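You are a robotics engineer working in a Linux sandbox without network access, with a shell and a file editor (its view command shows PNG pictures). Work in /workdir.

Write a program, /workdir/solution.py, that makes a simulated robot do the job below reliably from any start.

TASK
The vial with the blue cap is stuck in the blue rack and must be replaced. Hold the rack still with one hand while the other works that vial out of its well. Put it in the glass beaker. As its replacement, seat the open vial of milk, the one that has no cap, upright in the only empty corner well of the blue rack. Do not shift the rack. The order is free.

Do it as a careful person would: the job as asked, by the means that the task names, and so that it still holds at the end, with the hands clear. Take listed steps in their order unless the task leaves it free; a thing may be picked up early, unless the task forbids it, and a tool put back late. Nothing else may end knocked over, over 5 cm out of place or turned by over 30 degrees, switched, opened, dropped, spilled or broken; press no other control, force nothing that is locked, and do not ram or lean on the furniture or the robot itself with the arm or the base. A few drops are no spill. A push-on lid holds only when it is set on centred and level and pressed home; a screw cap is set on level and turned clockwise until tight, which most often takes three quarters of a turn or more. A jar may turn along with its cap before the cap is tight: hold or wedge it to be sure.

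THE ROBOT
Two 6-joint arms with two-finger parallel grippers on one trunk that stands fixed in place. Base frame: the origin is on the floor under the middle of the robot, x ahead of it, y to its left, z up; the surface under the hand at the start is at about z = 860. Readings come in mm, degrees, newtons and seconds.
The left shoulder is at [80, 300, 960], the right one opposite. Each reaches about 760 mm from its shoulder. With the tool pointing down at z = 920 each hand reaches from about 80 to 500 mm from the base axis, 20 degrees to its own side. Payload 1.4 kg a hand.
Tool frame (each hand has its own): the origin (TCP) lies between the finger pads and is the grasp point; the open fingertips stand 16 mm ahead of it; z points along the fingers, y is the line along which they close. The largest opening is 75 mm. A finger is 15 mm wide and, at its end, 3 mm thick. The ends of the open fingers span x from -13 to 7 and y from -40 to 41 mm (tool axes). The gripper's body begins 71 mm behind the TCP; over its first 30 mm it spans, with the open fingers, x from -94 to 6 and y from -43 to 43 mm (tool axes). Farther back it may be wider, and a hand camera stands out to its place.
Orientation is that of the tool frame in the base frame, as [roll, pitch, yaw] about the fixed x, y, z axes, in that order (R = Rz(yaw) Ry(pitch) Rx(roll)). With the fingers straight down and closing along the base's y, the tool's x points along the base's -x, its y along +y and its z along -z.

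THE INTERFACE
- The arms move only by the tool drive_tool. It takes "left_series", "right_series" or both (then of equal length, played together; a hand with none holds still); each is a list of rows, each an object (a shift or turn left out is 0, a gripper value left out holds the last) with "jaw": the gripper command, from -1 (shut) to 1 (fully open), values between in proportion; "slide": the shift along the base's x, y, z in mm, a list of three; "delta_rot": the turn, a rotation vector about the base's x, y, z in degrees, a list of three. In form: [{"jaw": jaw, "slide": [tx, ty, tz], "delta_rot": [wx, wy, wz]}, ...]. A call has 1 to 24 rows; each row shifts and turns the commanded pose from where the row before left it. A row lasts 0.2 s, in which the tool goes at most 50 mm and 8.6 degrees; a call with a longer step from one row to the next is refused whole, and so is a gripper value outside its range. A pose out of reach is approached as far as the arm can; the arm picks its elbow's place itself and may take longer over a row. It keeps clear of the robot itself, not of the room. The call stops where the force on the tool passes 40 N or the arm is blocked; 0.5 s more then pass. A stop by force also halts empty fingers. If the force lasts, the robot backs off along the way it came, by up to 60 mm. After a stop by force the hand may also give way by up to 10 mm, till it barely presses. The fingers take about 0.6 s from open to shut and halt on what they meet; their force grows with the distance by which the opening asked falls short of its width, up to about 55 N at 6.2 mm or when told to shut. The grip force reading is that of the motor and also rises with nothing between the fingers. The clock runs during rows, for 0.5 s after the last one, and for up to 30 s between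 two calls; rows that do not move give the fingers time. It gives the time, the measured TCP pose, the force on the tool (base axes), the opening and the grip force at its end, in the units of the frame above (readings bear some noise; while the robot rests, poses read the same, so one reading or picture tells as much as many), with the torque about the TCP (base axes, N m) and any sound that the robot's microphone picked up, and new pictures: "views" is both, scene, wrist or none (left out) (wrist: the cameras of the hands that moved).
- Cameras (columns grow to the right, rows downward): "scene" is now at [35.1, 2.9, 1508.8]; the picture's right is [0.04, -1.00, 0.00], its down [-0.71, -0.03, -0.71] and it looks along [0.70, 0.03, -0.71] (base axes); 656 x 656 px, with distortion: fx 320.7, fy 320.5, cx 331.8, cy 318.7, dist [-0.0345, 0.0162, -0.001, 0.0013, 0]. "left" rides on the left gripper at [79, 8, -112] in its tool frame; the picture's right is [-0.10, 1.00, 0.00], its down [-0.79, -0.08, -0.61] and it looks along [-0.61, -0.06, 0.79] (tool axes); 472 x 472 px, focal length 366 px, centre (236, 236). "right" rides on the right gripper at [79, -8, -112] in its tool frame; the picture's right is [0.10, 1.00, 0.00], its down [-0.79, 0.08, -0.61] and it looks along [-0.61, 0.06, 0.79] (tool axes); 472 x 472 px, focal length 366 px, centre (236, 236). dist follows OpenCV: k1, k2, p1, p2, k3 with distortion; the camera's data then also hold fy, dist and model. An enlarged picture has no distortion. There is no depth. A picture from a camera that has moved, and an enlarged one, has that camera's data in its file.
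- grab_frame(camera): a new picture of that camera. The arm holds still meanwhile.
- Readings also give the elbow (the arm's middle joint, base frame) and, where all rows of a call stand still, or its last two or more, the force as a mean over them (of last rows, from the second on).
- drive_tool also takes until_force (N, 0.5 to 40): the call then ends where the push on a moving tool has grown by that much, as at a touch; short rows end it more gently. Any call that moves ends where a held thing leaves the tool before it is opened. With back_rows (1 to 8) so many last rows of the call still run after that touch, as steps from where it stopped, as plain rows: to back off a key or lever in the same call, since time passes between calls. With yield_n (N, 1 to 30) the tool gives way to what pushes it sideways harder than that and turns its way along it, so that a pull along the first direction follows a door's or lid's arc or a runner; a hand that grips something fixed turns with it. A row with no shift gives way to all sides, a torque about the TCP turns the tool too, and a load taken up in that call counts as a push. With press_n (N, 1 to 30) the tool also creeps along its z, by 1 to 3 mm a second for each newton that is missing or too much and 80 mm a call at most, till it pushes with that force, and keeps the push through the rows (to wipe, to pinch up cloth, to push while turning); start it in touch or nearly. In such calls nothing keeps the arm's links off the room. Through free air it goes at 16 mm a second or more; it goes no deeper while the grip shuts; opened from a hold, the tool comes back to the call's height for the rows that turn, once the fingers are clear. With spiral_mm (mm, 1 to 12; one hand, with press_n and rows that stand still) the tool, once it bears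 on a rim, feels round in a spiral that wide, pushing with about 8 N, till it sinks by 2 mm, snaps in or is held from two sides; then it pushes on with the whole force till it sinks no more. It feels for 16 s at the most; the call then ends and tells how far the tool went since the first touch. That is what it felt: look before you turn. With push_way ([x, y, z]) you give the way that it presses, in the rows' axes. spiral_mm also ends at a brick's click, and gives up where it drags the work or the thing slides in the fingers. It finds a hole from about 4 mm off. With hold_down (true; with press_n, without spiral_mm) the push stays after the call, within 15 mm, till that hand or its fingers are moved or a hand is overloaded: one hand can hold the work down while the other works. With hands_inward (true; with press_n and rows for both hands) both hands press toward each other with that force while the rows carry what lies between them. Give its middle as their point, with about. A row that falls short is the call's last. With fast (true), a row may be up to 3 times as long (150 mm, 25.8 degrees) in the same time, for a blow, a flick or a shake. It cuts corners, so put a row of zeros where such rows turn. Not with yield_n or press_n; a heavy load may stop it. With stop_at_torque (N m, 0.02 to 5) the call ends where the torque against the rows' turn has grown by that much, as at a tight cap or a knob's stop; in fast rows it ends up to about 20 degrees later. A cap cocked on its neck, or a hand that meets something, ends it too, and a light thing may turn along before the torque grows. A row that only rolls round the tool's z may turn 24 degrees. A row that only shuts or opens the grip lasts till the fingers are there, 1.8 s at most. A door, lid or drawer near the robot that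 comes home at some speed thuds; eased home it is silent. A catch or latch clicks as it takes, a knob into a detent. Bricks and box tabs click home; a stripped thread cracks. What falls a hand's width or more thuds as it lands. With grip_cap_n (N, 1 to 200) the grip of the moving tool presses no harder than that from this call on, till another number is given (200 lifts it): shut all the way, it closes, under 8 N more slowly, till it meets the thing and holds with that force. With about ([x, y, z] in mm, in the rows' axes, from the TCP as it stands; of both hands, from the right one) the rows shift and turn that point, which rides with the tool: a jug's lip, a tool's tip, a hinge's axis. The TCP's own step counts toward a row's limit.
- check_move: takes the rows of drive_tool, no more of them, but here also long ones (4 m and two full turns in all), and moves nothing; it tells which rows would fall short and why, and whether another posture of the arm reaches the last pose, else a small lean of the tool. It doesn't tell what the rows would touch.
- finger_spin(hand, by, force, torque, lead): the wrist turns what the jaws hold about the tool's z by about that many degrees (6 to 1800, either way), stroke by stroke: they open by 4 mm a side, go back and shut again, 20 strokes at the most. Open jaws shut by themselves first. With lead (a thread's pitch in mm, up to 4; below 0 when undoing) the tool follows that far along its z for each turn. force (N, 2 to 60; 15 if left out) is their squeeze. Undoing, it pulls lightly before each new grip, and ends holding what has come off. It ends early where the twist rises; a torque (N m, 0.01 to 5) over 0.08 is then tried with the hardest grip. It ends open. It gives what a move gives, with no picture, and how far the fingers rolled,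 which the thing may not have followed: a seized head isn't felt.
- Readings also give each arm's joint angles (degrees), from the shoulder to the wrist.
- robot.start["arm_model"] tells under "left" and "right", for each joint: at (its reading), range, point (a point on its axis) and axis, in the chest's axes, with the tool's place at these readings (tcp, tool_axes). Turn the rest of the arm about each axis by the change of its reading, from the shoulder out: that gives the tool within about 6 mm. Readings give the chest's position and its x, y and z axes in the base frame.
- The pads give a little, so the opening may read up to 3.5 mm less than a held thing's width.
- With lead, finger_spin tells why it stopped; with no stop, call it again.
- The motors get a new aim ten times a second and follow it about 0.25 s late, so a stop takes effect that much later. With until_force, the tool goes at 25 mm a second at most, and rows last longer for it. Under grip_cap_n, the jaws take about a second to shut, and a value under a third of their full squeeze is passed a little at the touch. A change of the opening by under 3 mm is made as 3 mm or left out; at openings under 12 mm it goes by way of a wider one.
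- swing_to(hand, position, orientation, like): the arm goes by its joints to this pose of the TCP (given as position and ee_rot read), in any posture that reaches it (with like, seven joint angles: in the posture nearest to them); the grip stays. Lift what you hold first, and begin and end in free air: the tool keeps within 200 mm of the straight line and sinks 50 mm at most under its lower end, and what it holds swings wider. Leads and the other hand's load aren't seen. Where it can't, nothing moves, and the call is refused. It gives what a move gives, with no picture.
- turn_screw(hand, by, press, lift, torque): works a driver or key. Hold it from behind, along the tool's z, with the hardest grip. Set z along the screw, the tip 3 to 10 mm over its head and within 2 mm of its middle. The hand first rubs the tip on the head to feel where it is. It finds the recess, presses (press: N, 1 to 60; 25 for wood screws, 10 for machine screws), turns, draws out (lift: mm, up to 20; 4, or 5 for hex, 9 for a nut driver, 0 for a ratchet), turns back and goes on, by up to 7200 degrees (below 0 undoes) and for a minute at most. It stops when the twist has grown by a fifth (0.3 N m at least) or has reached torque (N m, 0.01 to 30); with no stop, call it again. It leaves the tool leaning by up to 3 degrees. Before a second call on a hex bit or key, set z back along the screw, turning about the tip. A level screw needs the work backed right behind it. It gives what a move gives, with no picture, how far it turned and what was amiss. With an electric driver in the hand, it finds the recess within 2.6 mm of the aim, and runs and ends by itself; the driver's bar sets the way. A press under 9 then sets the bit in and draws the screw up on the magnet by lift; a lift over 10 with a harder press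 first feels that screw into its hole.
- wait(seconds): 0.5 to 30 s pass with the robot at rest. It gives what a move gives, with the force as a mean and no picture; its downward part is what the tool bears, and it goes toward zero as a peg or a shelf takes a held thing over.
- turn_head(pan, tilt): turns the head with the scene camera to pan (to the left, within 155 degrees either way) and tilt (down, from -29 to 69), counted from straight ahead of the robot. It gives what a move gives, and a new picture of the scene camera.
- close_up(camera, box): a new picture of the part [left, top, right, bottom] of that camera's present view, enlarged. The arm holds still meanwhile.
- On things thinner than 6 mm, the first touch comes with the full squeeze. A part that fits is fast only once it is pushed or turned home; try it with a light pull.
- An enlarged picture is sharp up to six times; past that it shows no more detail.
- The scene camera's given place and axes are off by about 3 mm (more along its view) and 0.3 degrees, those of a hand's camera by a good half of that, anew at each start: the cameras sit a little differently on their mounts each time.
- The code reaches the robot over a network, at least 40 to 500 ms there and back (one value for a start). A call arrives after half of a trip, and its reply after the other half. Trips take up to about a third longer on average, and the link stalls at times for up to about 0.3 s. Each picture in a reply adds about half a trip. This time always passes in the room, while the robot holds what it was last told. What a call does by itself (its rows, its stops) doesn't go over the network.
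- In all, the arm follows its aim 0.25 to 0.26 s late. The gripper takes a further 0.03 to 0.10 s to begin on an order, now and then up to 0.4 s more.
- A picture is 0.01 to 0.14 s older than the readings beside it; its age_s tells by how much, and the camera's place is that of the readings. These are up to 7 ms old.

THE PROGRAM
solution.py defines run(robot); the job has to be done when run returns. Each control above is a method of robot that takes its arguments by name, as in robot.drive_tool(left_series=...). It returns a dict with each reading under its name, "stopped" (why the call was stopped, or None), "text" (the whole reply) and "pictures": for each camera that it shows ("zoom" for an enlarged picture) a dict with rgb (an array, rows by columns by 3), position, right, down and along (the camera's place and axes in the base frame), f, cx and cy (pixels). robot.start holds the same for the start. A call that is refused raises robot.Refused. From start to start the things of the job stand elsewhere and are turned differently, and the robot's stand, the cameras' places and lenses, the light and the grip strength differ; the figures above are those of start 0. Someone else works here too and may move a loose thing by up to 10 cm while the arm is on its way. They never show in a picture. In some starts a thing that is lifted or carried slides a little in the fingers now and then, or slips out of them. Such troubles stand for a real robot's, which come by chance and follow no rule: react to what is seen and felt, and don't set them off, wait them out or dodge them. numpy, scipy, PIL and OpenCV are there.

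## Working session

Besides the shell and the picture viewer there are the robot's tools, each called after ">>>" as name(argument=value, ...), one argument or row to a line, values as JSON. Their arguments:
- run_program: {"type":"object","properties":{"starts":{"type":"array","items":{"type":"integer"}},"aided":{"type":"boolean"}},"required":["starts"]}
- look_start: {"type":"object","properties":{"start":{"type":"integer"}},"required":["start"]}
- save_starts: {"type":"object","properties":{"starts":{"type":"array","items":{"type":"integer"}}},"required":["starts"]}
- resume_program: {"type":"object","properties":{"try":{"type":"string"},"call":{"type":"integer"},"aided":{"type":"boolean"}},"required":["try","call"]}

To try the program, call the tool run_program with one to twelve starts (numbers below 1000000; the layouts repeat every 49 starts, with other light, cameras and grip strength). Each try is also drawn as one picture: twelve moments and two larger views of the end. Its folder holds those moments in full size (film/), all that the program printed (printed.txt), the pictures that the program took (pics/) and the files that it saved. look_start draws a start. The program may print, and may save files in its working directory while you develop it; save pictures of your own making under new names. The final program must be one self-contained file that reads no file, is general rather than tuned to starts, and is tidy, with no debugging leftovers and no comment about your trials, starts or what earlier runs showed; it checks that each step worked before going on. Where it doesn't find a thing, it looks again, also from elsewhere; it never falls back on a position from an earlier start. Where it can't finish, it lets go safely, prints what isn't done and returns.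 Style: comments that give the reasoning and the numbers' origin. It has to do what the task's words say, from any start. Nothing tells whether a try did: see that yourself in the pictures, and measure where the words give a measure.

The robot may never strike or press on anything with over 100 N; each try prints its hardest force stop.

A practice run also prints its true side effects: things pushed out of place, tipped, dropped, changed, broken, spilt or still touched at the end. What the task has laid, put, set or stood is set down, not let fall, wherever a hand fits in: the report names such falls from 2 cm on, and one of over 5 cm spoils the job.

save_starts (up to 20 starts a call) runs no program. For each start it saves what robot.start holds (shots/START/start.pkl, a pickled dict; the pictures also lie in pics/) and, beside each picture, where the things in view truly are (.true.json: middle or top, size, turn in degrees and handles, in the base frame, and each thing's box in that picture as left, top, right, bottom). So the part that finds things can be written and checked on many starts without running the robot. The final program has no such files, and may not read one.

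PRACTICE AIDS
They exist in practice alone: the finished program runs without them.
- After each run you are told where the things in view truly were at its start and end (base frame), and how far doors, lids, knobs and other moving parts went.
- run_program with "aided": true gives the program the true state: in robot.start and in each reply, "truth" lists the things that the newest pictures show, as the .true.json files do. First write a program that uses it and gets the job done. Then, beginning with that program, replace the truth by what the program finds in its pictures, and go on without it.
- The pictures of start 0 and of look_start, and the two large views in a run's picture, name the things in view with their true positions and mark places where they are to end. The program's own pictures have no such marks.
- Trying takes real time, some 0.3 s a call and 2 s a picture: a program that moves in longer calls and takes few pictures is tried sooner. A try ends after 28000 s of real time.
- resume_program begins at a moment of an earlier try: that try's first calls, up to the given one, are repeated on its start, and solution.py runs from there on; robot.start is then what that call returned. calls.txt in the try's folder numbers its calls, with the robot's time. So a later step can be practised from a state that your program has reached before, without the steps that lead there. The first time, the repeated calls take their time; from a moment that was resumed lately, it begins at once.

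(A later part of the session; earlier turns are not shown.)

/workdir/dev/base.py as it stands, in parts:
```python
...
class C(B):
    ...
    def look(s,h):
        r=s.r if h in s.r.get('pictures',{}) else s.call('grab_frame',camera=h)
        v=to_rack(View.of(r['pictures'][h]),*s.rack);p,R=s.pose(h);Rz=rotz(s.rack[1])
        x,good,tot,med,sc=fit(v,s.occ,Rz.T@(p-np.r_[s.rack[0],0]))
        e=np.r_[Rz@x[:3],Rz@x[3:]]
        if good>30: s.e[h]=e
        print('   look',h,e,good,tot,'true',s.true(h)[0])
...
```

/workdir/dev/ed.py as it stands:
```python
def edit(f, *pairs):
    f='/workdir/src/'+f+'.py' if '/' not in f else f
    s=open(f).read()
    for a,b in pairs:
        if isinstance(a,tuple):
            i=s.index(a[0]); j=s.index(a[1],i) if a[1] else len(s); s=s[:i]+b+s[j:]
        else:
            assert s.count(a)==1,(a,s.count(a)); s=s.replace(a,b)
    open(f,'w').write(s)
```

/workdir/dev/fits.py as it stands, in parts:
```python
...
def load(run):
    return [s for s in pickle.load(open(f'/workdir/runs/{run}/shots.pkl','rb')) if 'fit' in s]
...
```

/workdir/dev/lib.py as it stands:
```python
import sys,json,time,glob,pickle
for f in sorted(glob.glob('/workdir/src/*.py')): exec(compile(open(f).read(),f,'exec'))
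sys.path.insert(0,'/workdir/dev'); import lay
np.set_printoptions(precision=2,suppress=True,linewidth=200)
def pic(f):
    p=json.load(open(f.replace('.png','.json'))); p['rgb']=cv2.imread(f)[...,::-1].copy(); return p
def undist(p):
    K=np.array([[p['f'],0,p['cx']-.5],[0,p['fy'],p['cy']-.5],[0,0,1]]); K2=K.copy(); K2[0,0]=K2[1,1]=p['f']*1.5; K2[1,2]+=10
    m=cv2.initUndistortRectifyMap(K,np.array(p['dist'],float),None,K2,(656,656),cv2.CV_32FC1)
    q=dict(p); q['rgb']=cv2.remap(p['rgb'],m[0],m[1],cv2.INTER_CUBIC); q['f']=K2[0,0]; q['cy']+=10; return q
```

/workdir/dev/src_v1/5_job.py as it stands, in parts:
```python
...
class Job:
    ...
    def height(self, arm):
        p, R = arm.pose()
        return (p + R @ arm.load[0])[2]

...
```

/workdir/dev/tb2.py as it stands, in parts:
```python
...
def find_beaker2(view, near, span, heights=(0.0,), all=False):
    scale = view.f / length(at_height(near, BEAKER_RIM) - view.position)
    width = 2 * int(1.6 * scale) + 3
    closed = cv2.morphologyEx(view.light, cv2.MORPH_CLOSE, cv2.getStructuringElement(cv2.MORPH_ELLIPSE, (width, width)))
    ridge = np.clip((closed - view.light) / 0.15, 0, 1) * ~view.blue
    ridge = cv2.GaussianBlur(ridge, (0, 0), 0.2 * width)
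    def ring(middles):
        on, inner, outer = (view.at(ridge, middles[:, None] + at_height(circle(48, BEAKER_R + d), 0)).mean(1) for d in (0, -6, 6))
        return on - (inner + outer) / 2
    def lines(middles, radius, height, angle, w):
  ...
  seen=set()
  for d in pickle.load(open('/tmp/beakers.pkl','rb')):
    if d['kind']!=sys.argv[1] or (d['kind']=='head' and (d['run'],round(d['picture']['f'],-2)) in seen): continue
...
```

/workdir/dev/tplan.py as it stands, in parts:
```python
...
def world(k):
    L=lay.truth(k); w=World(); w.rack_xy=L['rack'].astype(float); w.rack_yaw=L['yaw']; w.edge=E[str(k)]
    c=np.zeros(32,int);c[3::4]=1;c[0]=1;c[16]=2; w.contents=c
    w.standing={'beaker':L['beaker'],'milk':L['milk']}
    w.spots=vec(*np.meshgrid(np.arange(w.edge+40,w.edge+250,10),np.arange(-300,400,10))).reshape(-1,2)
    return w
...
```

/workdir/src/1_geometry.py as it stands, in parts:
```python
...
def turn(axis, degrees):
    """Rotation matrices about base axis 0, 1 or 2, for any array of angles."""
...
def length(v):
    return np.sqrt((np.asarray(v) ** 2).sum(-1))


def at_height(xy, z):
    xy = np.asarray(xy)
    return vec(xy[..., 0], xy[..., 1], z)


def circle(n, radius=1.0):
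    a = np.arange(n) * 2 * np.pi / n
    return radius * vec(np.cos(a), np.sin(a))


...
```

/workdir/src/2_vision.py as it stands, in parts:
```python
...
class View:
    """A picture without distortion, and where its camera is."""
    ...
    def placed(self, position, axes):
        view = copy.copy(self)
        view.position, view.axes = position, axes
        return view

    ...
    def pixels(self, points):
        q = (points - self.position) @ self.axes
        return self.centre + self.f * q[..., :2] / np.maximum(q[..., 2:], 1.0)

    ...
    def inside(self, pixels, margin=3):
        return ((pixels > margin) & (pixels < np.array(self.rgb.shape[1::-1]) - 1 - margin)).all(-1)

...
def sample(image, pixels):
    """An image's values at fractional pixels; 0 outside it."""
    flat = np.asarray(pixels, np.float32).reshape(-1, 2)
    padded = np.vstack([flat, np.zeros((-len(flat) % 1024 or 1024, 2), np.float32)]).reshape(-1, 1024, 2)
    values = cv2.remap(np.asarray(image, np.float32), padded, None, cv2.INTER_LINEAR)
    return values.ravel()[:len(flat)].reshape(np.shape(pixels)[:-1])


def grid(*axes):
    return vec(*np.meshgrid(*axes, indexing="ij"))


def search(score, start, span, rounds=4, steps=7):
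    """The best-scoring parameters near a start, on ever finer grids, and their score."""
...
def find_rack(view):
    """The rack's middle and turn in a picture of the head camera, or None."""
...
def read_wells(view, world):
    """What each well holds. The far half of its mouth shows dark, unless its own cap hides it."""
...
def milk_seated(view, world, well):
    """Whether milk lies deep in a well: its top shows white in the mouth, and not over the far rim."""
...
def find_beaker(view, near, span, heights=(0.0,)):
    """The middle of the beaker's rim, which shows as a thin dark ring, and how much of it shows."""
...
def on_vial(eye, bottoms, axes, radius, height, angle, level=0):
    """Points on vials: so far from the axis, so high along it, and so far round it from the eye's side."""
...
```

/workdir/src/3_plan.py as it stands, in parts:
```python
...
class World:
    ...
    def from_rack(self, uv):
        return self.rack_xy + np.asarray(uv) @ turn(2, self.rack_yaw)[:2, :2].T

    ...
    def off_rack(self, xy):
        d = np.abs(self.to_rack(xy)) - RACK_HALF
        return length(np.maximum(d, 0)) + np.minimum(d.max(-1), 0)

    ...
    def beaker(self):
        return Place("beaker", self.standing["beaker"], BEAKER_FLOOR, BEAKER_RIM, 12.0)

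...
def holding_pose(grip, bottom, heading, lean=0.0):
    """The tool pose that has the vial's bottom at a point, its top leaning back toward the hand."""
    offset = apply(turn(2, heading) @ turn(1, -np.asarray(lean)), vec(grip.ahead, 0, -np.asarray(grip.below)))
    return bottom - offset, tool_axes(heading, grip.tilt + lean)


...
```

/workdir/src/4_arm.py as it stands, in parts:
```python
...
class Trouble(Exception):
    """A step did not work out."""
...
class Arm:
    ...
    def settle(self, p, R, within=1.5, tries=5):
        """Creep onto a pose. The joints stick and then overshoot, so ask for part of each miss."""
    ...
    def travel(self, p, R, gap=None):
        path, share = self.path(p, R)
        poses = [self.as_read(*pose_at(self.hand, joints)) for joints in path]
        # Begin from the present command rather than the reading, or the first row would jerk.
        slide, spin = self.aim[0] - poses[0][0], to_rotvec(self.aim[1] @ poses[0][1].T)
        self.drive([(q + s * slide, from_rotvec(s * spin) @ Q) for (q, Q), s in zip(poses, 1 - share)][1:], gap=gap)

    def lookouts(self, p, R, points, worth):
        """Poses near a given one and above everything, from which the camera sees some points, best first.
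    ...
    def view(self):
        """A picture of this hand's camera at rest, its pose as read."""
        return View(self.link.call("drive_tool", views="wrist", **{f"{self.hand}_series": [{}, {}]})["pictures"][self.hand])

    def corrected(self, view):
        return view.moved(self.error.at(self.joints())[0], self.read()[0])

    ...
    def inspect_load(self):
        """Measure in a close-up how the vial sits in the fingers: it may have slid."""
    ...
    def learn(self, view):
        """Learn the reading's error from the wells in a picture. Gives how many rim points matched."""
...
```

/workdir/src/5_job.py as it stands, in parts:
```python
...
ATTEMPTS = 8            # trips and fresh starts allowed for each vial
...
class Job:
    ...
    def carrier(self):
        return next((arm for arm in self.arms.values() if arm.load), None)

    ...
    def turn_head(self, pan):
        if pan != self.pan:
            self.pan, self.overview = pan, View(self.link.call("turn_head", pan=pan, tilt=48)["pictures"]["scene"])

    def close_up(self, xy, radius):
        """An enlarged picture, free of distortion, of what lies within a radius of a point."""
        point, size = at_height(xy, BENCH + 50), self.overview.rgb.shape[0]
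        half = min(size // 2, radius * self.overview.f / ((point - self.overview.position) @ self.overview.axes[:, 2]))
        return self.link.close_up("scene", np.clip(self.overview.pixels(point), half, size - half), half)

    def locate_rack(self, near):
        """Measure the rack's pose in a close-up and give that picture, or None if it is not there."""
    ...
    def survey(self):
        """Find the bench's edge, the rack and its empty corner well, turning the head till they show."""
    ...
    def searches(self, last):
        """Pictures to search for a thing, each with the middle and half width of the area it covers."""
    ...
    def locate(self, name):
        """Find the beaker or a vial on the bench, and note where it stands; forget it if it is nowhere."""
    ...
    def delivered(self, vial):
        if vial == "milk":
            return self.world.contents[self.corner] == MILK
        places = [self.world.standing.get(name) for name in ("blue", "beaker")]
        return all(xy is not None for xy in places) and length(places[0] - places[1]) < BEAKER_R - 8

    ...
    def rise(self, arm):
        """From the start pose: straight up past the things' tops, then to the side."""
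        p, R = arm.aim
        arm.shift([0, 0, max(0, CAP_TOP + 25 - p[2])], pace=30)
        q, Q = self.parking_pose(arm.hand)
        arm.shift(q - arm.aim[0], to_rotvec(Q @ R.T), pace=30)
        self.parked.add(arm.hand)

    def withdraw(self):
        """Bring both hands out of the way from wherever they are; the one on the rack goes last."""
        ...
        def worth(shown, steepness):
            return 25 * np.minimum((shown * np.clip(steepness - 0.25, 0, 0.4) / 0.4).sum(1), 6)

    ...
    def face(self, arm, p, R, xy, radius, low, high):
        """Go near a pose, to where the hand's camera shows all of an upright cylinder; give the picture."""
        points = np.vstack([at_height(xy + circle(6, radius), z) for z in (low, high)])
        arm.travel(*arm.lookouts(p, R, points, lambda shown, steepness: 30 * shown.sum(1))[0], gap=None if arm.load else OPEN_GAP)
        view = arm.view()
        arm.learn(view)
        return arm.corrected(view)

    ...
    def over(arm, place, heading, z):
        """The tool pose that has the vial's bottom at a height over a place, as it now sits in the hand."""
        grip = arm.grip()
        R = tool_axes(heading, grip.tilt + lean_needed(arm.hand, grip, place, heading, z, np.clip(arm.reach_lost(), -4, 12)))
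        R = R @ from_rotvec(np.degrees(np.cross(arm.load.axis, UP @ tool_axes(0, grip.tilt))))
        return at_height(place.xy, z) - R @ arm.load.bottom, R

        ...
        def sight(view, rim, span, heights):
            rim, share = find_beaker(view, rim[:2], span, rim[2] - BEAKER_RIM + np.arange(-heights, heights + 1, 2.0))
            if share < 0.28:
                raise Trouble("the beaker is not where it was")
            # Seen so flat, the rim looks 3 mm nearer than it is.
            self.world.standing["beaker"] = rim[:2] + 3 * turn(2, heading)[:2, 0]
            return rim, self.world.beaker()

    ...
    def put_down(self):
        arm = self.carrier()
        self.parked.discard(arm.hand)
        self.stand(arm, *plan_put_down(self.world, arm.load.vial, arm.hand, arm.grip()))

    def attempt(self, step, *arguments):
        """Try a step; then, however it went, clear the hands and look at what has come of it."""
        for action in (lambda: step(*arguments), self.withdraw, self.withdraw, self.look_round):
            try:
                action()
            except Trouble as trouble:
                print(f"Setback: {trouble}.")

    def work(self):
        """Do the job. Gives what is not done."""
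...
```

```bash
cd /workdir/dev; cat > tb3.py <<'E'
from tb2 import *
seen=set(); ims=[]
for d in pickle.load(open('/tmp/beakers.pkl','rb')):
    k=d['run'].split('start')[1]
    if d['kind']!='head' or k in seen or (d['picture']['f']<1100 and k!='38'): continue
    seen.add(k); v=View(d['picture']).placed(d['position'],d['axes'])
    F=find_beaker2(v,d['xy']+[11,-7],250,all=True); b=find_beaker(v,d['xy'],15)[0]
    c=v.pixels(b-[0,0,40]); s=v.f/length(b-v.position); h=int(68*s); Z=280/(2*h)
    im=cv2.resize(cv2.getRectSubPix(d['picture']['rgb'][...,::-1].copy(),(2*h,2*h),tuple(map(float,c))),(280,280),interpolation=cv2.INTER_CUBIC)
    for side in (88,-88):
        for q in v.pixels(on_vial(v.position,b[None],UP,34.5,np.linspace(-90,-5,4),side+np.zeros(4)))[0]: cv2.circle(im,tuple(((q-c)*Z+139.5).round().astype(int)),1,(0,0,255),-1)
    cv2.putText(im,k,(4,16),0,0.5,(0,255,255),1); ims.append(im)
    if k=='7': print([(f[0]-b,round(f[1],2)) for f in F])
while len(ims)%5: ims.append(ims[0]*0)
cv2.imwrite('a.png',np.vstack([np.hstack(ims[k:k+5]) for k in range(0,len(ims),5)]))
E
python tb3.py
```

```text
[(array([ 0.47, -0.47,  0.  ]), np.float32(0.55)), (array([70.  ,  8.09,  0.  ]), np.float32(0.23)), (array([ 10.55, 193.66,   0.  ]), np.float32(0.13)), (array([199.99, 117.  ,   0.  ]), np.float32(0.22)), (array([20.45, 65.68,  0.  ]), np.float32(0.49)), (array([134.61, 188.36,   0.  ]), np.float32(0.16))]
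```

View /workdir/dev/a.png

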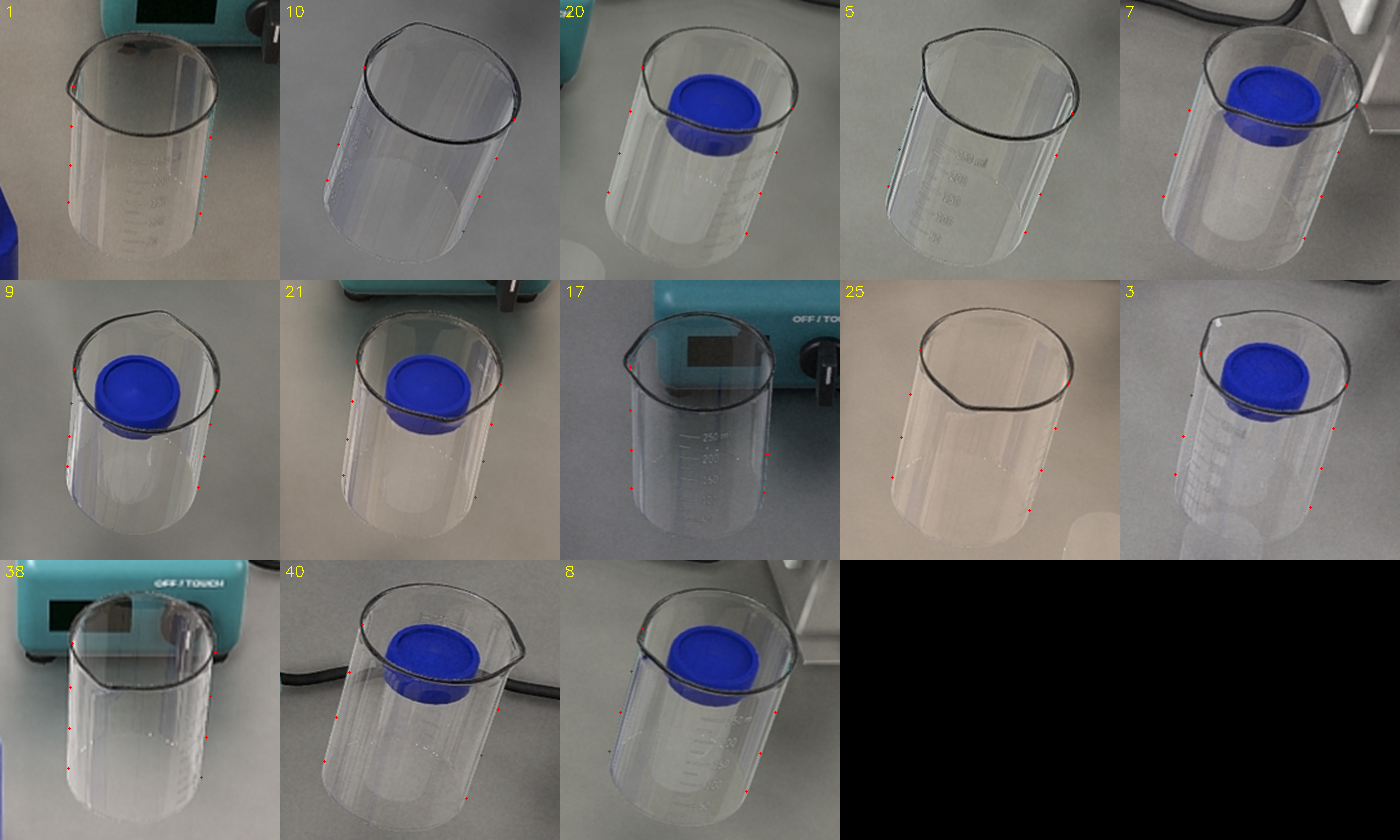

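```bash
cd /workdir/dev; cat > tb2.py <<'E'
from lib import *
def beaker_match(view, rims, parts=False):
    scale = view.f / length(rims[0] - view.position)
    def profile(radius, height, angle, width, steps):
        pixels = view.pixels(on_vial(view.position, rims, UP, radius, height, angle))
        along = np.gradient(pixels[0], axis=0)
        across = max(width * scale, 1.4) * vec(along[:, 1], -along[:, 0]) / length(along)[:, None]
        across *= np.sign(((pixels[0] - view.pixels(rims[0] + height[:, None] * UP)) * across).sum(1))[:, None]
        lines = pixels + np.array(steps)[:, None, None, None] * across
        return uniform_filter1d(np.stack([sample(plane, lines) for plane in view.log_planes], -1), 5, 2) * view.inside(lines).all(0)[..., None]
    angle = np.linspace(-180, 180, 80)
    colours = profile(BEAKER_R, 0 * angle, angle, 1.3, range(-4, 5))
    line = np.sqrt(np.maximum(((colours[1:-1] - colours[:-2]) * (colours[1:-1] - colours[2:])).sum(-1), 0))
    line = line / (line + 0.07)
    rim = (line[3] - line[[0, 1, 5, 6]].mean(0)).mean(1)
    walls = []
    for side in (88, -88):
        jump = length(np.diff(profile(BEAKER_R - 1, np.linspace(-78, -10, 24), np.full(24, side), 1.2, range(-3, 6)), axis=0))
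        jump = jump / (jump + 0.05)
        walls.append((jump[:4].mean(0) - jump[5:].mean(0)).mean(1))
    if parts: return np.array([rim,*walls])[:,0]
    return rim + 0.6 * np.min(walls, 0) + 0.2 * np.max(walls, 0)

def find_beaker2(view, near, span, heights=(0.0,), all=False):
    scale = view.f / length(at_height(near, BEAKER_RIM) - view.position)
    width = 2 * int(1.6 * scale) + 3
    closed = cv2.morphologyEx(view.light, cv2.MORPH_CLOSE, cv2.getStructuringElement(cv2.MORPH_ELLIPSE, (width, width)))
    ridge = np.clip((closed - view.light) / 0.15, 0, 1) * ~view.blue
    ridge = cv2.GaussianBlur(ridge, (0, 0), 0.2 * width)
    def ring(middles):
        on, inner, outer = (view.at(ridge, middles[:, None] + at_height(circle(48, BEAKER_R + d), 0)).mean(1) for d in (0, -6, 6))
        return on - (inner + outer) / 2
    tried = grid(*(np.arange(c - span, c + span + 1, 2.5) for c in near), BEAKER_RIM + np.array(heights)).reshape(-1, 3)
    scores = np.concatenate([ring(part) for part in np.array_split(tried, 1 + len(tried) // 8000)])
    fits=[]
    for _ in range(6):
        start=tried[scores.argmax()]; scores[length(view.pixels(tried)-view.pixels(start))<8*scale]=-9
        fits.append(search(lambda rims: beaker_match(view, rims), start, [4, 4, 4 * (len(heights) > 1)]))
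    if all: return [(f[0],f[1],beaker_match(view,f[0][None],True)) for f in fits]
    return max(fits,key=lambda f:f[1])
if __name__=='__main__':
  seen=set(); O=[]
  for d in pickle.load(open('/tmp/beakers.pkl','rb')):
    key=(d['run'].split('start')[1],round(d['picture']['f']/4,-2))
    if d['kind']!=sys.argv[1] or (d['kind']=='head' and key in seen): continue
    seen.add(key)
    v=View(d['picture']).placed(d['position'],d['axes']); t=time.time()
    a=(d['xy']+[11,-7],250) if d['kind']=='head' else (d['xy']+[5,-4],30,np.arange(-10,11,2.))
    F=find_beaker2(v,*a,all=True); t=time.time()-t; o=find_beaker(v,*a)
    tr=at_height(d['xy'],d['z']+48); off=lambda p:length(v.pixels(p)-v.pixels(tr))*length(tr-v.position)/v.f
    P=[f for f in F if off(f[0])<12]; N=[f for f in F if off(f[0])>=12]; p=max(P,key=lambda f:f[1]) if P else None; n=max(N,key=lambda f:f[1]) if N else None
    H=turn(2,np.degrees(np.arctan2(*(tr-v.position)[1::-1])))
    O.append((p[1] if p else 0,' '.join(map(str,(d['run'][:12].ljust(11),'%3d'%d['n'],'%4d'%v.f,'old %.2f'%o[1],((o[0]-tr)@H).round(),'pos',('%.2f %s %s'%(p[1],p[2],((p[0]-tr)@H).round()) if p else None),'neg',n and '%.2f'%n[1],'%.1fs'%t))),n[1] if n else 0))
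  O.sort(); print('\n'.join(o[1] for o in O[:int(sys.argv[2])])); print('negs',np.sort([o[2] for o in O])[::-1][:10])
E
python tb2.py head 12; python tb2.py hand 50
```

```text
020_start38   9  882 old 0.32 [  93. -175.    0.] pos 0.46 [0.18 0.27 0.55] [-3.  2.  0.] neg 0.24 0.7s
018_start7    9  880 old 0.67 [-5. -0.  0.] pos 0.53 [0.26 0.34 0.34] [-5. -1.  0.] neg 0.25 0.6s
019_start21   9  879 old 0.58 [-2. -1.  0.] pos 0.59 [0.23 0.47 0.44] [-3. -1.  0.] neg 0.23 0.6s
020_start17   9  879 old 0.54 [-4.  1.  0.] pos 0.60 [0.24 0.46 0.45] [-3.  1.  0.] neg 0.23 0.6s
020_start17  53 1375 old 0.65 [-3.  1.  0.] pos 0.67 [0.31 0.43 0.49] [-3. -0.  0.] neg 0.26 0.6s
020_start25   9  879 old 0.81 [ 1. -0.  0.] pos 0.73 [0.43 0.4  0.36] [ 1. -1.  0.] neg 0.21 0.9s
018_start7   64 1408 old 0.61 [-5.  0.  0.] pos 0.74 [0.35 0.49 0.48] [-7. -1.  0.] neg 0.24 0.6s
018_start1    9  880 old 0.53 [-2. -3.  0.] pos 0.75 [0.43 0.44 0.39] [-2. -3.  0.] neg 0.26 0.6s
018_start20   9  881 old 0.81 [-1. -3.  0.] pos 0.75 [0.45 0.37 0.39] [-1. -3.  0.] neg 0.30 0.6s
020_start8    9  883 old 0.70 [-1.  1.  0.] pos 0.76 [0.41 0.41 0.49] [-1.  1.  0.] neg 0.24 0.6s
020_start3    9  879 old 0.82 [-4. -0.  0.] pos 0.77 [0.5  0.35 0.33] [-4. -1.  0.] neg 0.25 0.7s
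012_start4    3  798 old 0.52 [ 0. -5.  0.] pos 0.77 [0.4  0.41 0.63] [ 0. -4.  0.] neg 0.19 0.7s
negs [0.31 0.3  0.29 0.28 0.28 0.27 0.26 0.26 0.26 0.26]
020_start17  49  365 old 0.20 [-4. -4. -1.] pos 0.11 [0.03 0.09 0.1 ] [-1.  2.  0.] neg 0.21 1.7s
020_start17  58  365 old 0.24 [-4. -4. -1.] pos 0.11 [ 0.2  -0.2   0.18] [-3. -4. -1.] neg 0.22 1.3s
020_start17  67  365 old 0.18 [-3. -3. -2.] pos 0.12 [0.05 0.09 0.1 ] [ 2.  1. -4.] neg 0.21 1.5s
020_start17  85  365 old 0.24 [-2. -4. -2.] pos 0.21 [0.19 0.01 0.08] [-3. -4. -1.] neg 0.14 1.5s
020_start17  76  365 old 0.19 [-7. -4.  1.] pos 0.24 [0.11 0.15 0.19] [-18.  -5.   7.] neg 0.20 1.5s
019_start1   99  365 old 0.47 [ 2.  0. -3.] pos 0.35 [ 0.37 -0.05  0.02] [ 2.  3. -3.] neg 0.20 1.1s
019_start1  109  365 old 0.26 [ 6.  2. -5.] pos 0.35 [0.28 0.07 0.11] [-27.  -4.   1.] neg 0.44 1.1s
020_start8   56  365 old 0.43 [12. -3. -7.] pos 0.36 [0.31 0.06 0.08] [-20.  -4.   8.] neg 0.22 1.1s
020_start40  42  365 old 0.47 [-4. -6.  1.] pos 0.37 [0.23 0.31 0.13] [-8. -6.  4.] neg 0.16 1.1s
018_start7   58  365 old 0.20 [ 1.  7. -5.] pos 0.38 [0.22 0.2  0.2 ] [33. -2. -7.] neg 0.41 1.1s
020_start3   54  365 old 0.50 [-1. -2. -2.] pos 0.42 [ 0.41  0.06 -0.  ] [ 0. -3. -1.] neg 0.27 1.4s
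020_start25 142  365 old 0.52 [-2.  1.  1.] pos 0.42 [0.34 0.08 0.17] [0. 1. 0.] neg 0.24 1.5s
020_start25 134  365 old 0.43 [-6. -1.  5.] pos 0.43 [0.16 0.4  0.3 ] [-5. -4.  4.] neg 0.22 1.5s
019_start21  55  365 old 0.48 [-8. -4.  1.] pos 0.45 [0.36 0.06 0.24] [-4. -4. -1.] neg 0.16 1.4s
020_start17 139  365 old 0.56 [ 2. -4. -5.] pos 0.45 [0.4  0.07 0.06] [ 1. -4. -5.] neg 0.19 1.1s
020_start3   64  365 old 0.22 [-22.   6.  -2.] pos 0.47 [0.33 0.19 0.17] [-19.  -0.   1.] neg 0.33 1.5s
019_start21  46  365 old 0.46 [-4. -7. -3.] pos 0.48 [0.27 0.26 0.27] [-20.  -9.   8.] neg 0.16 1.6s
018_start7   51  365 old 0.46 [12.  8. -7.] pos 0.48 [ 0.48  0.04 -0.01] [ 7.  4. -5.] neg 0.21 1.2s
018_start20  60  365 old 0.24 [31. -5. -9.] pos 0.50 [0.25 0.48 0.26] [-3. -1. -7.] neg 0.43 1.0s
020_start40  52  365 old 0.52 [ 1. -7. -2.] pos 0.50 [ 0.5   0.12 -0.04] [ 0. -7. -2.] neg 0.24 1.1s
020_start40  58  365 old 0.22 [ 0. -7. -2.] pos 0.50 [0.27 0.35 0.26] [-5. -5. -3.] neg 0.36 1.5s
018_start7   44  365 old 0.41 [ 4. -1. -7.] pos 0.50 [0.36 0.23 0.17] [ 4. -2. -7.] neg 0.22 1.0s
018_start20  45  365 old 0.36 [ 5. -8. -4.] pos 0.50 [0.31 0.29 0.22] [ 6. -9. -5.] neg 0.08 1.1s
019_start5  106  365 old 0.29 [ 36.  -6. -10.] pos 0.51 [0.2  0.52 0.34] [36. -9. -7.] neg 0.31 1.1s
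020_start8   65  365 old 0.23 [10.  3. -4.] pos 0.51 [0.37 0.15 0.22] [ 13. -11.  -0.] neg 0.53 1.0s
020_start3   46  365 old 0.49 [-3. -4. -2.] pos 0.51 [0.36 0.17 0.23] [-1. -5. -4.] neg 0.19 1.4s
018_start20  51  365 old 0.58 [ 5. -2. -3.] pos 0.53 [ 0.51  0.13 -0.01] [ 7. -3. -3.] neg 0.26 1.1s
018_start9   59  365 old 0.36 [4. 6. 5.] pos 0.58 [0.23 0.47 0.43] [1. 6. 6.] neg 0.33 1.0s
018_start9   45  365 old 0.66 [2. 4. 4.] pos 0.59 [0.47 0.03 0.51] [3. 4. 3.] neg 0.16 1.0s
019_start5   87  365 old 0.71 [ 1. -4. -4.] pos 0.60 [0.49 0.37 0.06] [-3. -3. -1.] neg 0.19 1.5s
020_start8   46  365 old 0.59 [ 1. -3. -2.] pos 0.61 [0.41 0.22 0.33] [-0. -3. -2.] neg 0.15 1.2s
019_start5   97  365 old 0.57 [-2. -0. -1.] pos 0.61 [0.46 0.26 0.17] [ 3. -2. -4.] neg 0.28 1.3s
018_start9   51  365 old 0.68 [3. 6. 6.] pos 0.62 [0.47 0.29 0.15] [3. 6. 5.] neg 0.21 1.1s
019_start1   90  365 old 0.55 [ 1. -5. -4.] pos 0.62 [0.42 0.23 0.32] [-1. -5. -3.] neg 0.15 1.1s
020_start25 154  365 old 0.22 [-8.  9. -3.] pos 0.66 [0.35 0.4  0.4 ] [-5.  2.  0.] neg 0.40 1.6s
019_start21  65  365 old 0.39 [-7. -1. -2.] pos 0.72 [0.4  0.37 0.45] [-9. -2. -1.] neg 0.36 1.0s
020_start10 109  365 old 0.54 [-5. -5. -4.] pos 0.72 [0.34 0.46 0.5 ] [-4. -5. -4.] neg 0.29 1.5s
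019_start10  94  365 old 0.82 [-1. -8. -4.] pos 0.72 [0.46 0.49 0.28] [-2. -9. -4.] neg 0.43 1.5s
019_start10 114  365 old 0.32 [-13.  -4.   0.] pos 0.77 [0.34 0.54 0.55] [-12.  -4.  -1.] neg 0.22 1.6s
020_start10  99  365 old 0.79 [-4. -7. -3.] pos 0.77 [0.55 0.25 0.38] [-4. -7. -4.] neg 0.31 1.1s
020_start10  90  365 old 0.77 [-1. -8. -4.] pos 0.80 [0.5  0.37 0.36] [-0. -8. -5.] neg 0.36 1.1s
019_start10 103  365 old 0.71 [-4. -7. -2.] pos 0.84 [0.5  0.42 0.45] [-6. -7. -2.] neg 0.32 1.3s
negs [0.53 0.44 0.43 0.43 0.41 0.4  0.36 0.36 0.36 0.33]
```

```bash
cd /workdir/dev; cat > e1.py <<'E'
from ed import edit
edit('2_vision',(("def find_beaker(view","def on_vial("),'''def find_rims(view, near, span, heights=(0.0,)):
    """Thin dark rings like the beaker's rim, best first: the middle of each, and how much of it shows."""
    scale = view.f / length(at_height(near, BEAKER_RIM) - view.position)       # pixels to the mm
    width = 2 * int(1.6 * scale) + 3
    closed = cv2.morphologyEx(view.light, cv2.MORPH_CLOSE, cv2.getStructuringElement(cv2.MORPH_ELLIPSE, (width, width)))
    ridge = np.clip((closed - view.light) / 0.15, 0, 1) * ~view.blue

    def ring(middles, image=ridge):
        on, inner, outer = (view.at(image, middles[:, None] + at_height(circle(48, BEAKER_R + d), 0)).mean(1) for d in (0, -6, 6))
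        return on - (inner + outer) / 2

    soft = cv2.GaussianBlur(ridge, (0, 0), 0.2 * width)
    tried = grid(*(np.arange(c - span, c + span + 1, 2.5) for c in near), BEAKER_RIM + np.array(heights)).reshape(-1, 3)
    scores = np.concatenate([ring(part, soft) for part in np.array_split(tried, 1 + len(tried) // 8000)])
    for _ in range(6):
        start = tried[scores.argmax()]
        yield search(ring, start, [3, 3, 3 * (len(heights) > 1)])
        scores[length(tried - start) < 10] = -np.inf


def beaker_match(view, rims):
    """How well beakers with their rims here show: a thin line for the rim, and streaks just inside both walls."""
    scale = view.f / length(rims[0] - view.position)

    def colours(radius, height, angle, steps):
        """Along a curve on the glass and along its copies, so many steps of 1.3 mm farther out."""
        pixels = view.pixels(on_vial(view.position, rims, UP, radius, height, angle))
        along = np.gradient(pixels[0], axis=0)
        across = max(1.3 * scale, 1.4) * vec(along[:, 1], -along[:, 0]) / length(along)[:, None]
        across *= np.sign(((pixels[0] - view.pixels(rims[0] + height[:, None] * UP)) * across).sum(1))[:, None]
        lines = pixels + np.array(steps)[:, None, None, None] * across
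        return uniform_filter1d(view.colours(lines), 5, 2) * view.inside(lines).all(0)[..., None]

    step = np.diff(colours(BEAKER_R, np.zeros(80), np.linspace(-180, 180, 80), range(-4, 5)), axis=0)
    line = np.sqrt(np.maximum(-(step[1:] * step[:-1]).sum(-1), 0))      # the colour changes, and changes back
    line /= line + 0.07
    walls = []
    for angle in (88, -88):
        jump = length(np.diff(colours(BEAKER_R - 1, np.linspace(-78, -10, 24), np.full(24, angle), range(-3, 6)), axis=0))
        jump /= jump + 0.05
        walls.append((jump[:4].mean(0) - jump[5:].mean(0)).mean(1))
    return (line[3] - line[[0, 1, 5, 6]].mean(0)).mean(1) + 0.6 * np.min(walls, 0) + 0.2 * np.max(walls, 0)


def find_beaker(view, near, span):
    """Where the beaker stands, and how well it shows: 0.45 to 1 if it is there, else under 0.32."""
    rims = [rim for rim, _ in find_rims(view, near, span)]
    return max(((rim[:2], search(lambda tried: beaker_match(view, tried), rim, [3, 3, 0], 2)[1]) for rim in rims), key=lambda found: found[1])


'''),
("""    def at(self, image, points):
""","""    def colours(self, pixels):
        return np.stack([sample(plane, pixels) for plane in self.log_planes], -1)

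    def at(self, image, points):
"""),
("jump = np.stack([sample(plane, pixels + half) - sample(plane, pixels - half) for plane in view.log_planes], -1)","jump = view.colours(pixels + half) - view.colours(pixels - half)"),
("np.arange(c - s, c + s + 1, 3.0) for c, s in zip(near, np.broadcast_to(span, 2))","np.arange(c - span, c + span + 1, 3.0) for c in near"))
edit('4_arm',("""        score = worth(shown,""","""        if self.load:
            vial = self.load.bottom + np.outer([0, 25, 50], self.load.axis) - self.camera.position
            ways = sight @ Q / length(sight)[..., None]
            shown &= length(np.cross(ways[..., None, :], vial)).min(-1) > VIAL_R + 4
        score = worth(shown,"""))
edit('5_job',('"beaker": (find_beaker, 0.4)','"beaker": (find_beaker, 0.38)'),
("self.world.standing[name] = xy[:2]","self.world.standing[name] = xy"),
(('    def face(self','    def hold_rack'),'''    def face(self, arm, p, R, xy, radius, low, high):
        """Pictures from poses near a given one, where the hand's camera shows all of an upright cylinder."""
        points = np.vstack([at_height(xy + circle(6, radius), z) for z in (low, high)])
        for pose in arm.lookouts(p, R, points, lambda shown, steepness: 12 * shown.sum(1)):
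            arm.travel(*pose, gap=None if arm.load else OPEN_GAP)
            view = arm.view()
            arm.learn(view)
            yield arm.corrected(view)

'''),
("""        view = self.face(arm, *holding_pose(trip.grip, bottom, trip.source_heading), trip.source.xy, 28, BENCH, BENCH + CAPPED_H)""",
"""        view = next(self.face(arm, *holding_pose(trip.grip, bottom, trip.source_heading), trip.source.xy, 28, BENCH, BENCH + CAPPED_H))"""),
(("        def sight(view","        arm.travel(*self.over(arm, place, heading, CARRY_HEIGHT))\n        arm.inspect_load()\n        arm.settle(*self.over(arm, place, heading, rim[2] + 6)"),'''        def sight(views, rim, span, heights):
            for view in views:
                found, share = next(find_rims(view, rim[:2], span, rim[2] - BEAKER_RIM + np.arange(-heights, heights + 1, 2.0)))
                if share > 0.28:
                    # Seen so flat, the rim looks 3 mm nearer than it is.
                    self.world.standing["beaker"] = found[:2] + 3 * turn(2, heading)[:2, 0]
                    return found, self.world.beaker()
            raise Trouble("the beaker is not where it was")

        views = self.face(arm, *self.over(arm, place, heading, CARRY_HEIGHT), place.xy, BEAKER_R + 6, BEAKER_RIM, BEAKER_RIM)
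        rim, place = sight(views, at_height(place.xy, BEAKER_RIM), 30, 10)
'''),
("sight(arm.corrected(arm.view()), rim, 10, 6)","sight([arm.corrected(arm.view())], rim, 10, 6)"),
("sight(arm.corrected(arm.view()), rim + 10 * UP, 14, 16)","sight([arm.corrected(arm.view())], rim + 10 * UP, 14, 16)"))
E
python e1.py; cat > tb4.py <<'E'
from lib import *
P=[]
for d in pickle.load(open('/tmp/beakers.pkl','rb')):
    if d['kind']!='head': continue
    v=View(d['picture']).placed(d['position'],d['axes']); xy,s=find_beaker(v,d['xy']+[11,-7],250); P.append((s,length(xy-d['xy'])))
P=np.array(P); print(np.sort(P[:,0])[:8],np.sort(P[:,1])[-8:])
for s in pickle.load(open('/workdir/runs/020_start38/shots.pkl','rb'))[:14]:
    v=View(s['picture']).placed(s['position'],s['axes']); c=v.position+v.axes[:,2]*(900-v.position[2])/v.axes[2,2]
    print(s['n'],s['who'],c.round(),find_beaker(v,c[:2],250))
E
python tb4.py
```

```text
[0.43 0.43 0.46 0.5  0.51 0.58 0.59 0.59] [5.18 5.91 5.99 6.11 6.34 6.46 9.74 9.96]
6 head survey [578.   0. 900.] (array([670.88, -57.66]), np.float32(0.50436425))
7 head locate_rack [578.   0. 900.] (array([349.22,  94.4 ]), np.float32(0.2464383))
8 head locate_rack [578.   0. 900.] (array([349.61,  96.94]), np.float32(0.23619324))
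9 head searches [578.   0. 900.] (array([669.4 , -58.12]), np.float32(0.4247059))
10 head searches [578.   0. 900.] (array([669.82, -57.56]), np.float32(0.43119067))
12 head searches [ 438. -393.  900.] (array([ 431.16, -637.  ]), np.float32(0.27029288))
14 head searches [452. 376. 900.] (array([344.69, 220.19]), np.float32(0.23311886))
16 head searches [564. 131. 900.] (array([669.6 , -58.06]), np.float32(0.46223143))
18 head searches [ 550. -182.  900.] (array([669.52, -57.15]), np.float32(0.40543792))
20 searches [1148. -179.  900.] (array([1034.61, -216.04]), np.float32(0.3308628))
23 searches [1637.  404.  900.] (array([1560.66,  350.28]), np.float32(0.2774176))
26 head searches [578.   1. 900.] (array([669.94, -58.18]), np.float32(0.41901755))
27 head locate_rack [578.   1. 900.] (array([349.68,  94.2 ]), np.float32(0.2519647))
28 head searches [578.   1. 900.] (array([669.72, -58.36]), np.float32(0.409791))
```

```bash
cd /workdir/dev; cat > e1.py <<'E'
from ed import edit
edit('5_job',(("    def locate(self, name):","    def delivered("),'''    def locate(self, name):
        """Find the beaker or a vial on the bench, and note where it stands; forget it if it is nowhere."""
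        # Scores at which the search ends, and at which its best find is still worth a hand's closer look.
        find, sure, least = {"beaker": (find_beaker, 0.38, 0.3), "milk": (find_milk, 0.75, 0.62), "blue": (find_cap, 0.4, 0.3)}[name]
        pan, best = self.pan, None
        for view, near, span in self.searches(self.world.standing.get(name)):
            xy, score = find(view, self.world, near, span)
            if score > least:
                best, least = xy, score
            if score > sure:
                break
        self.turn_head(pan)
        self.world.standing.pop(name, None)
        if best is not None:
            self.world.standing[name] = best

    def look_round(self):
        """See where everything is now: things get moved, and vials slip."""
        world, held = self.world, self.carrier() and self.carrier().load.vial
        view = self.locate_rack(world.rack_xy)
        if view is None and (rack := find_rack(self.close_up(world.rack_xy, 540))):
            view = self.locate_rack(rack[0])
        if view is None:
            raise Hopeless("the blue rack is no longer to be seen")
        self.locate("beaker")
        world.contents[(world.contents == BLUE) | (world.contents == MILK)] = EMPTY
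        if held != "blue" and "blue" not in world.standing:
            world.contents[read_wells(view, world) == BLUE] = BLUE
        if held != "blue" and BLUE not in world.contents:
            self.locate("blue")
        if milk_seated(view, world, self.corner):
            world.contents[self.corner] = MILK
            world.standing.pop("milk", None)
        elif held != "milk":
            self.locate("milk")

'''),
("""        raise Trouble("the blue rack with its one empty corner well was not found")""","""        raise Hopeless("the blue rack with its one empty corner well was not found")"""),
(("    def work(self):","    print(\"Not done"),'''    def work(self):
        """Do the job. Gives what is not done."""
        try:
            for arm in self.arms.values():
                self.rise(arm)
            self.survey()
            rack = self.world.from_rack(PEGS)
            self.look_round()
            for vial in ("blue", "milk"):
                for _ in range(ATTEMPTS):
                    if not self.delivered(vial):
                        self.attempt(self.advance, vial)
                for _ in range(2):
                    if self.carrier():
                        self.attempt(self.put_down)
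        except (Trouble, Hopeless) as trouble:
            with contextlib.suppress(Trouble):
                if self.carrier():
                    self.put_down()
                    self.withdraw()
            return [f"the vials are not exchanged, since {trouble}"]
        undone = [text for vial, text in (("blue", "the blue-capped vial is not in the beaker"),
                                          ("milk", "the vial of milk is not in the corner well")) if not self.delivered(vial)]
        shifted = length(self.world.from_rack(PEGS) - rack).max()
        return undone + [f"the rack has shifted by {shifted:.0f} mm"] * int(shifted > 8)


def run(robot):
    undone = Job(robot).work()
'''))
edit('4_arm',('''    """A step did not work out."""
''','''    """A step did not work out, but may after a fresh look."""


class Hopeless(Exception):
    """There is no way to go on."""
'''))
edit('1_geometry',("import copy\n","import contextlib\nimport copy\n"))
edit('2_vision',('''def find_beaker(view, near, span):
    """Where the beaker stands, and how well it shows: 0.45 to 1 if it is there, else under 0.32."""
    rims = [rim for rim, _ in find_rims(view, near, span)]
    return max(((rim[:2], search(lambda tried: beaker_match(view, tried), rim, [3, 3, 0], 2)[1]) for rim in rims), key=lambda found: found[1])
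''','''def find_beaker(view, world, near, span):
    """Where the beaker stands, and how well it shows: 0.4 to 1 if it is there, else under 0.33."""
    finds = [(rim[:2], search(lambda tried: beaker_match(view, tried), rim, [3, 3, 0], 2)[1] * (world.off_rack(rim) > 0))
             for rim, _ in find_rims(view, near, span)]
    return max(finds, key=lambda find: find[1])
'''))
E
python e1.py; cat >> dbg.py <<'E'
_rims=find_rims
def find_rims(*a):
    for r in _rims(*a):
        if len(a)>3: print('      rim %s %.2f'%r)
        yield r
E
sed -n '/def attempt/,$p' ../src/5_job.py | head -12; python -c "from lib import *"
```

```text
    def attempt(self, step, *arguments):
        """Try a step; then, however it went, clear the hands and look at what has come of it."""
        for action in (lambda: step(*arguments), self.withdraw, self.withdraw, self.look_round):
            try:
                action()
            except Trouble as trouble:
                print(f"Setback: {trouble}.")

    def work(self):
        """Do the job. Gives what is not done."""
        try:
            for arm in self.arms.values():
```

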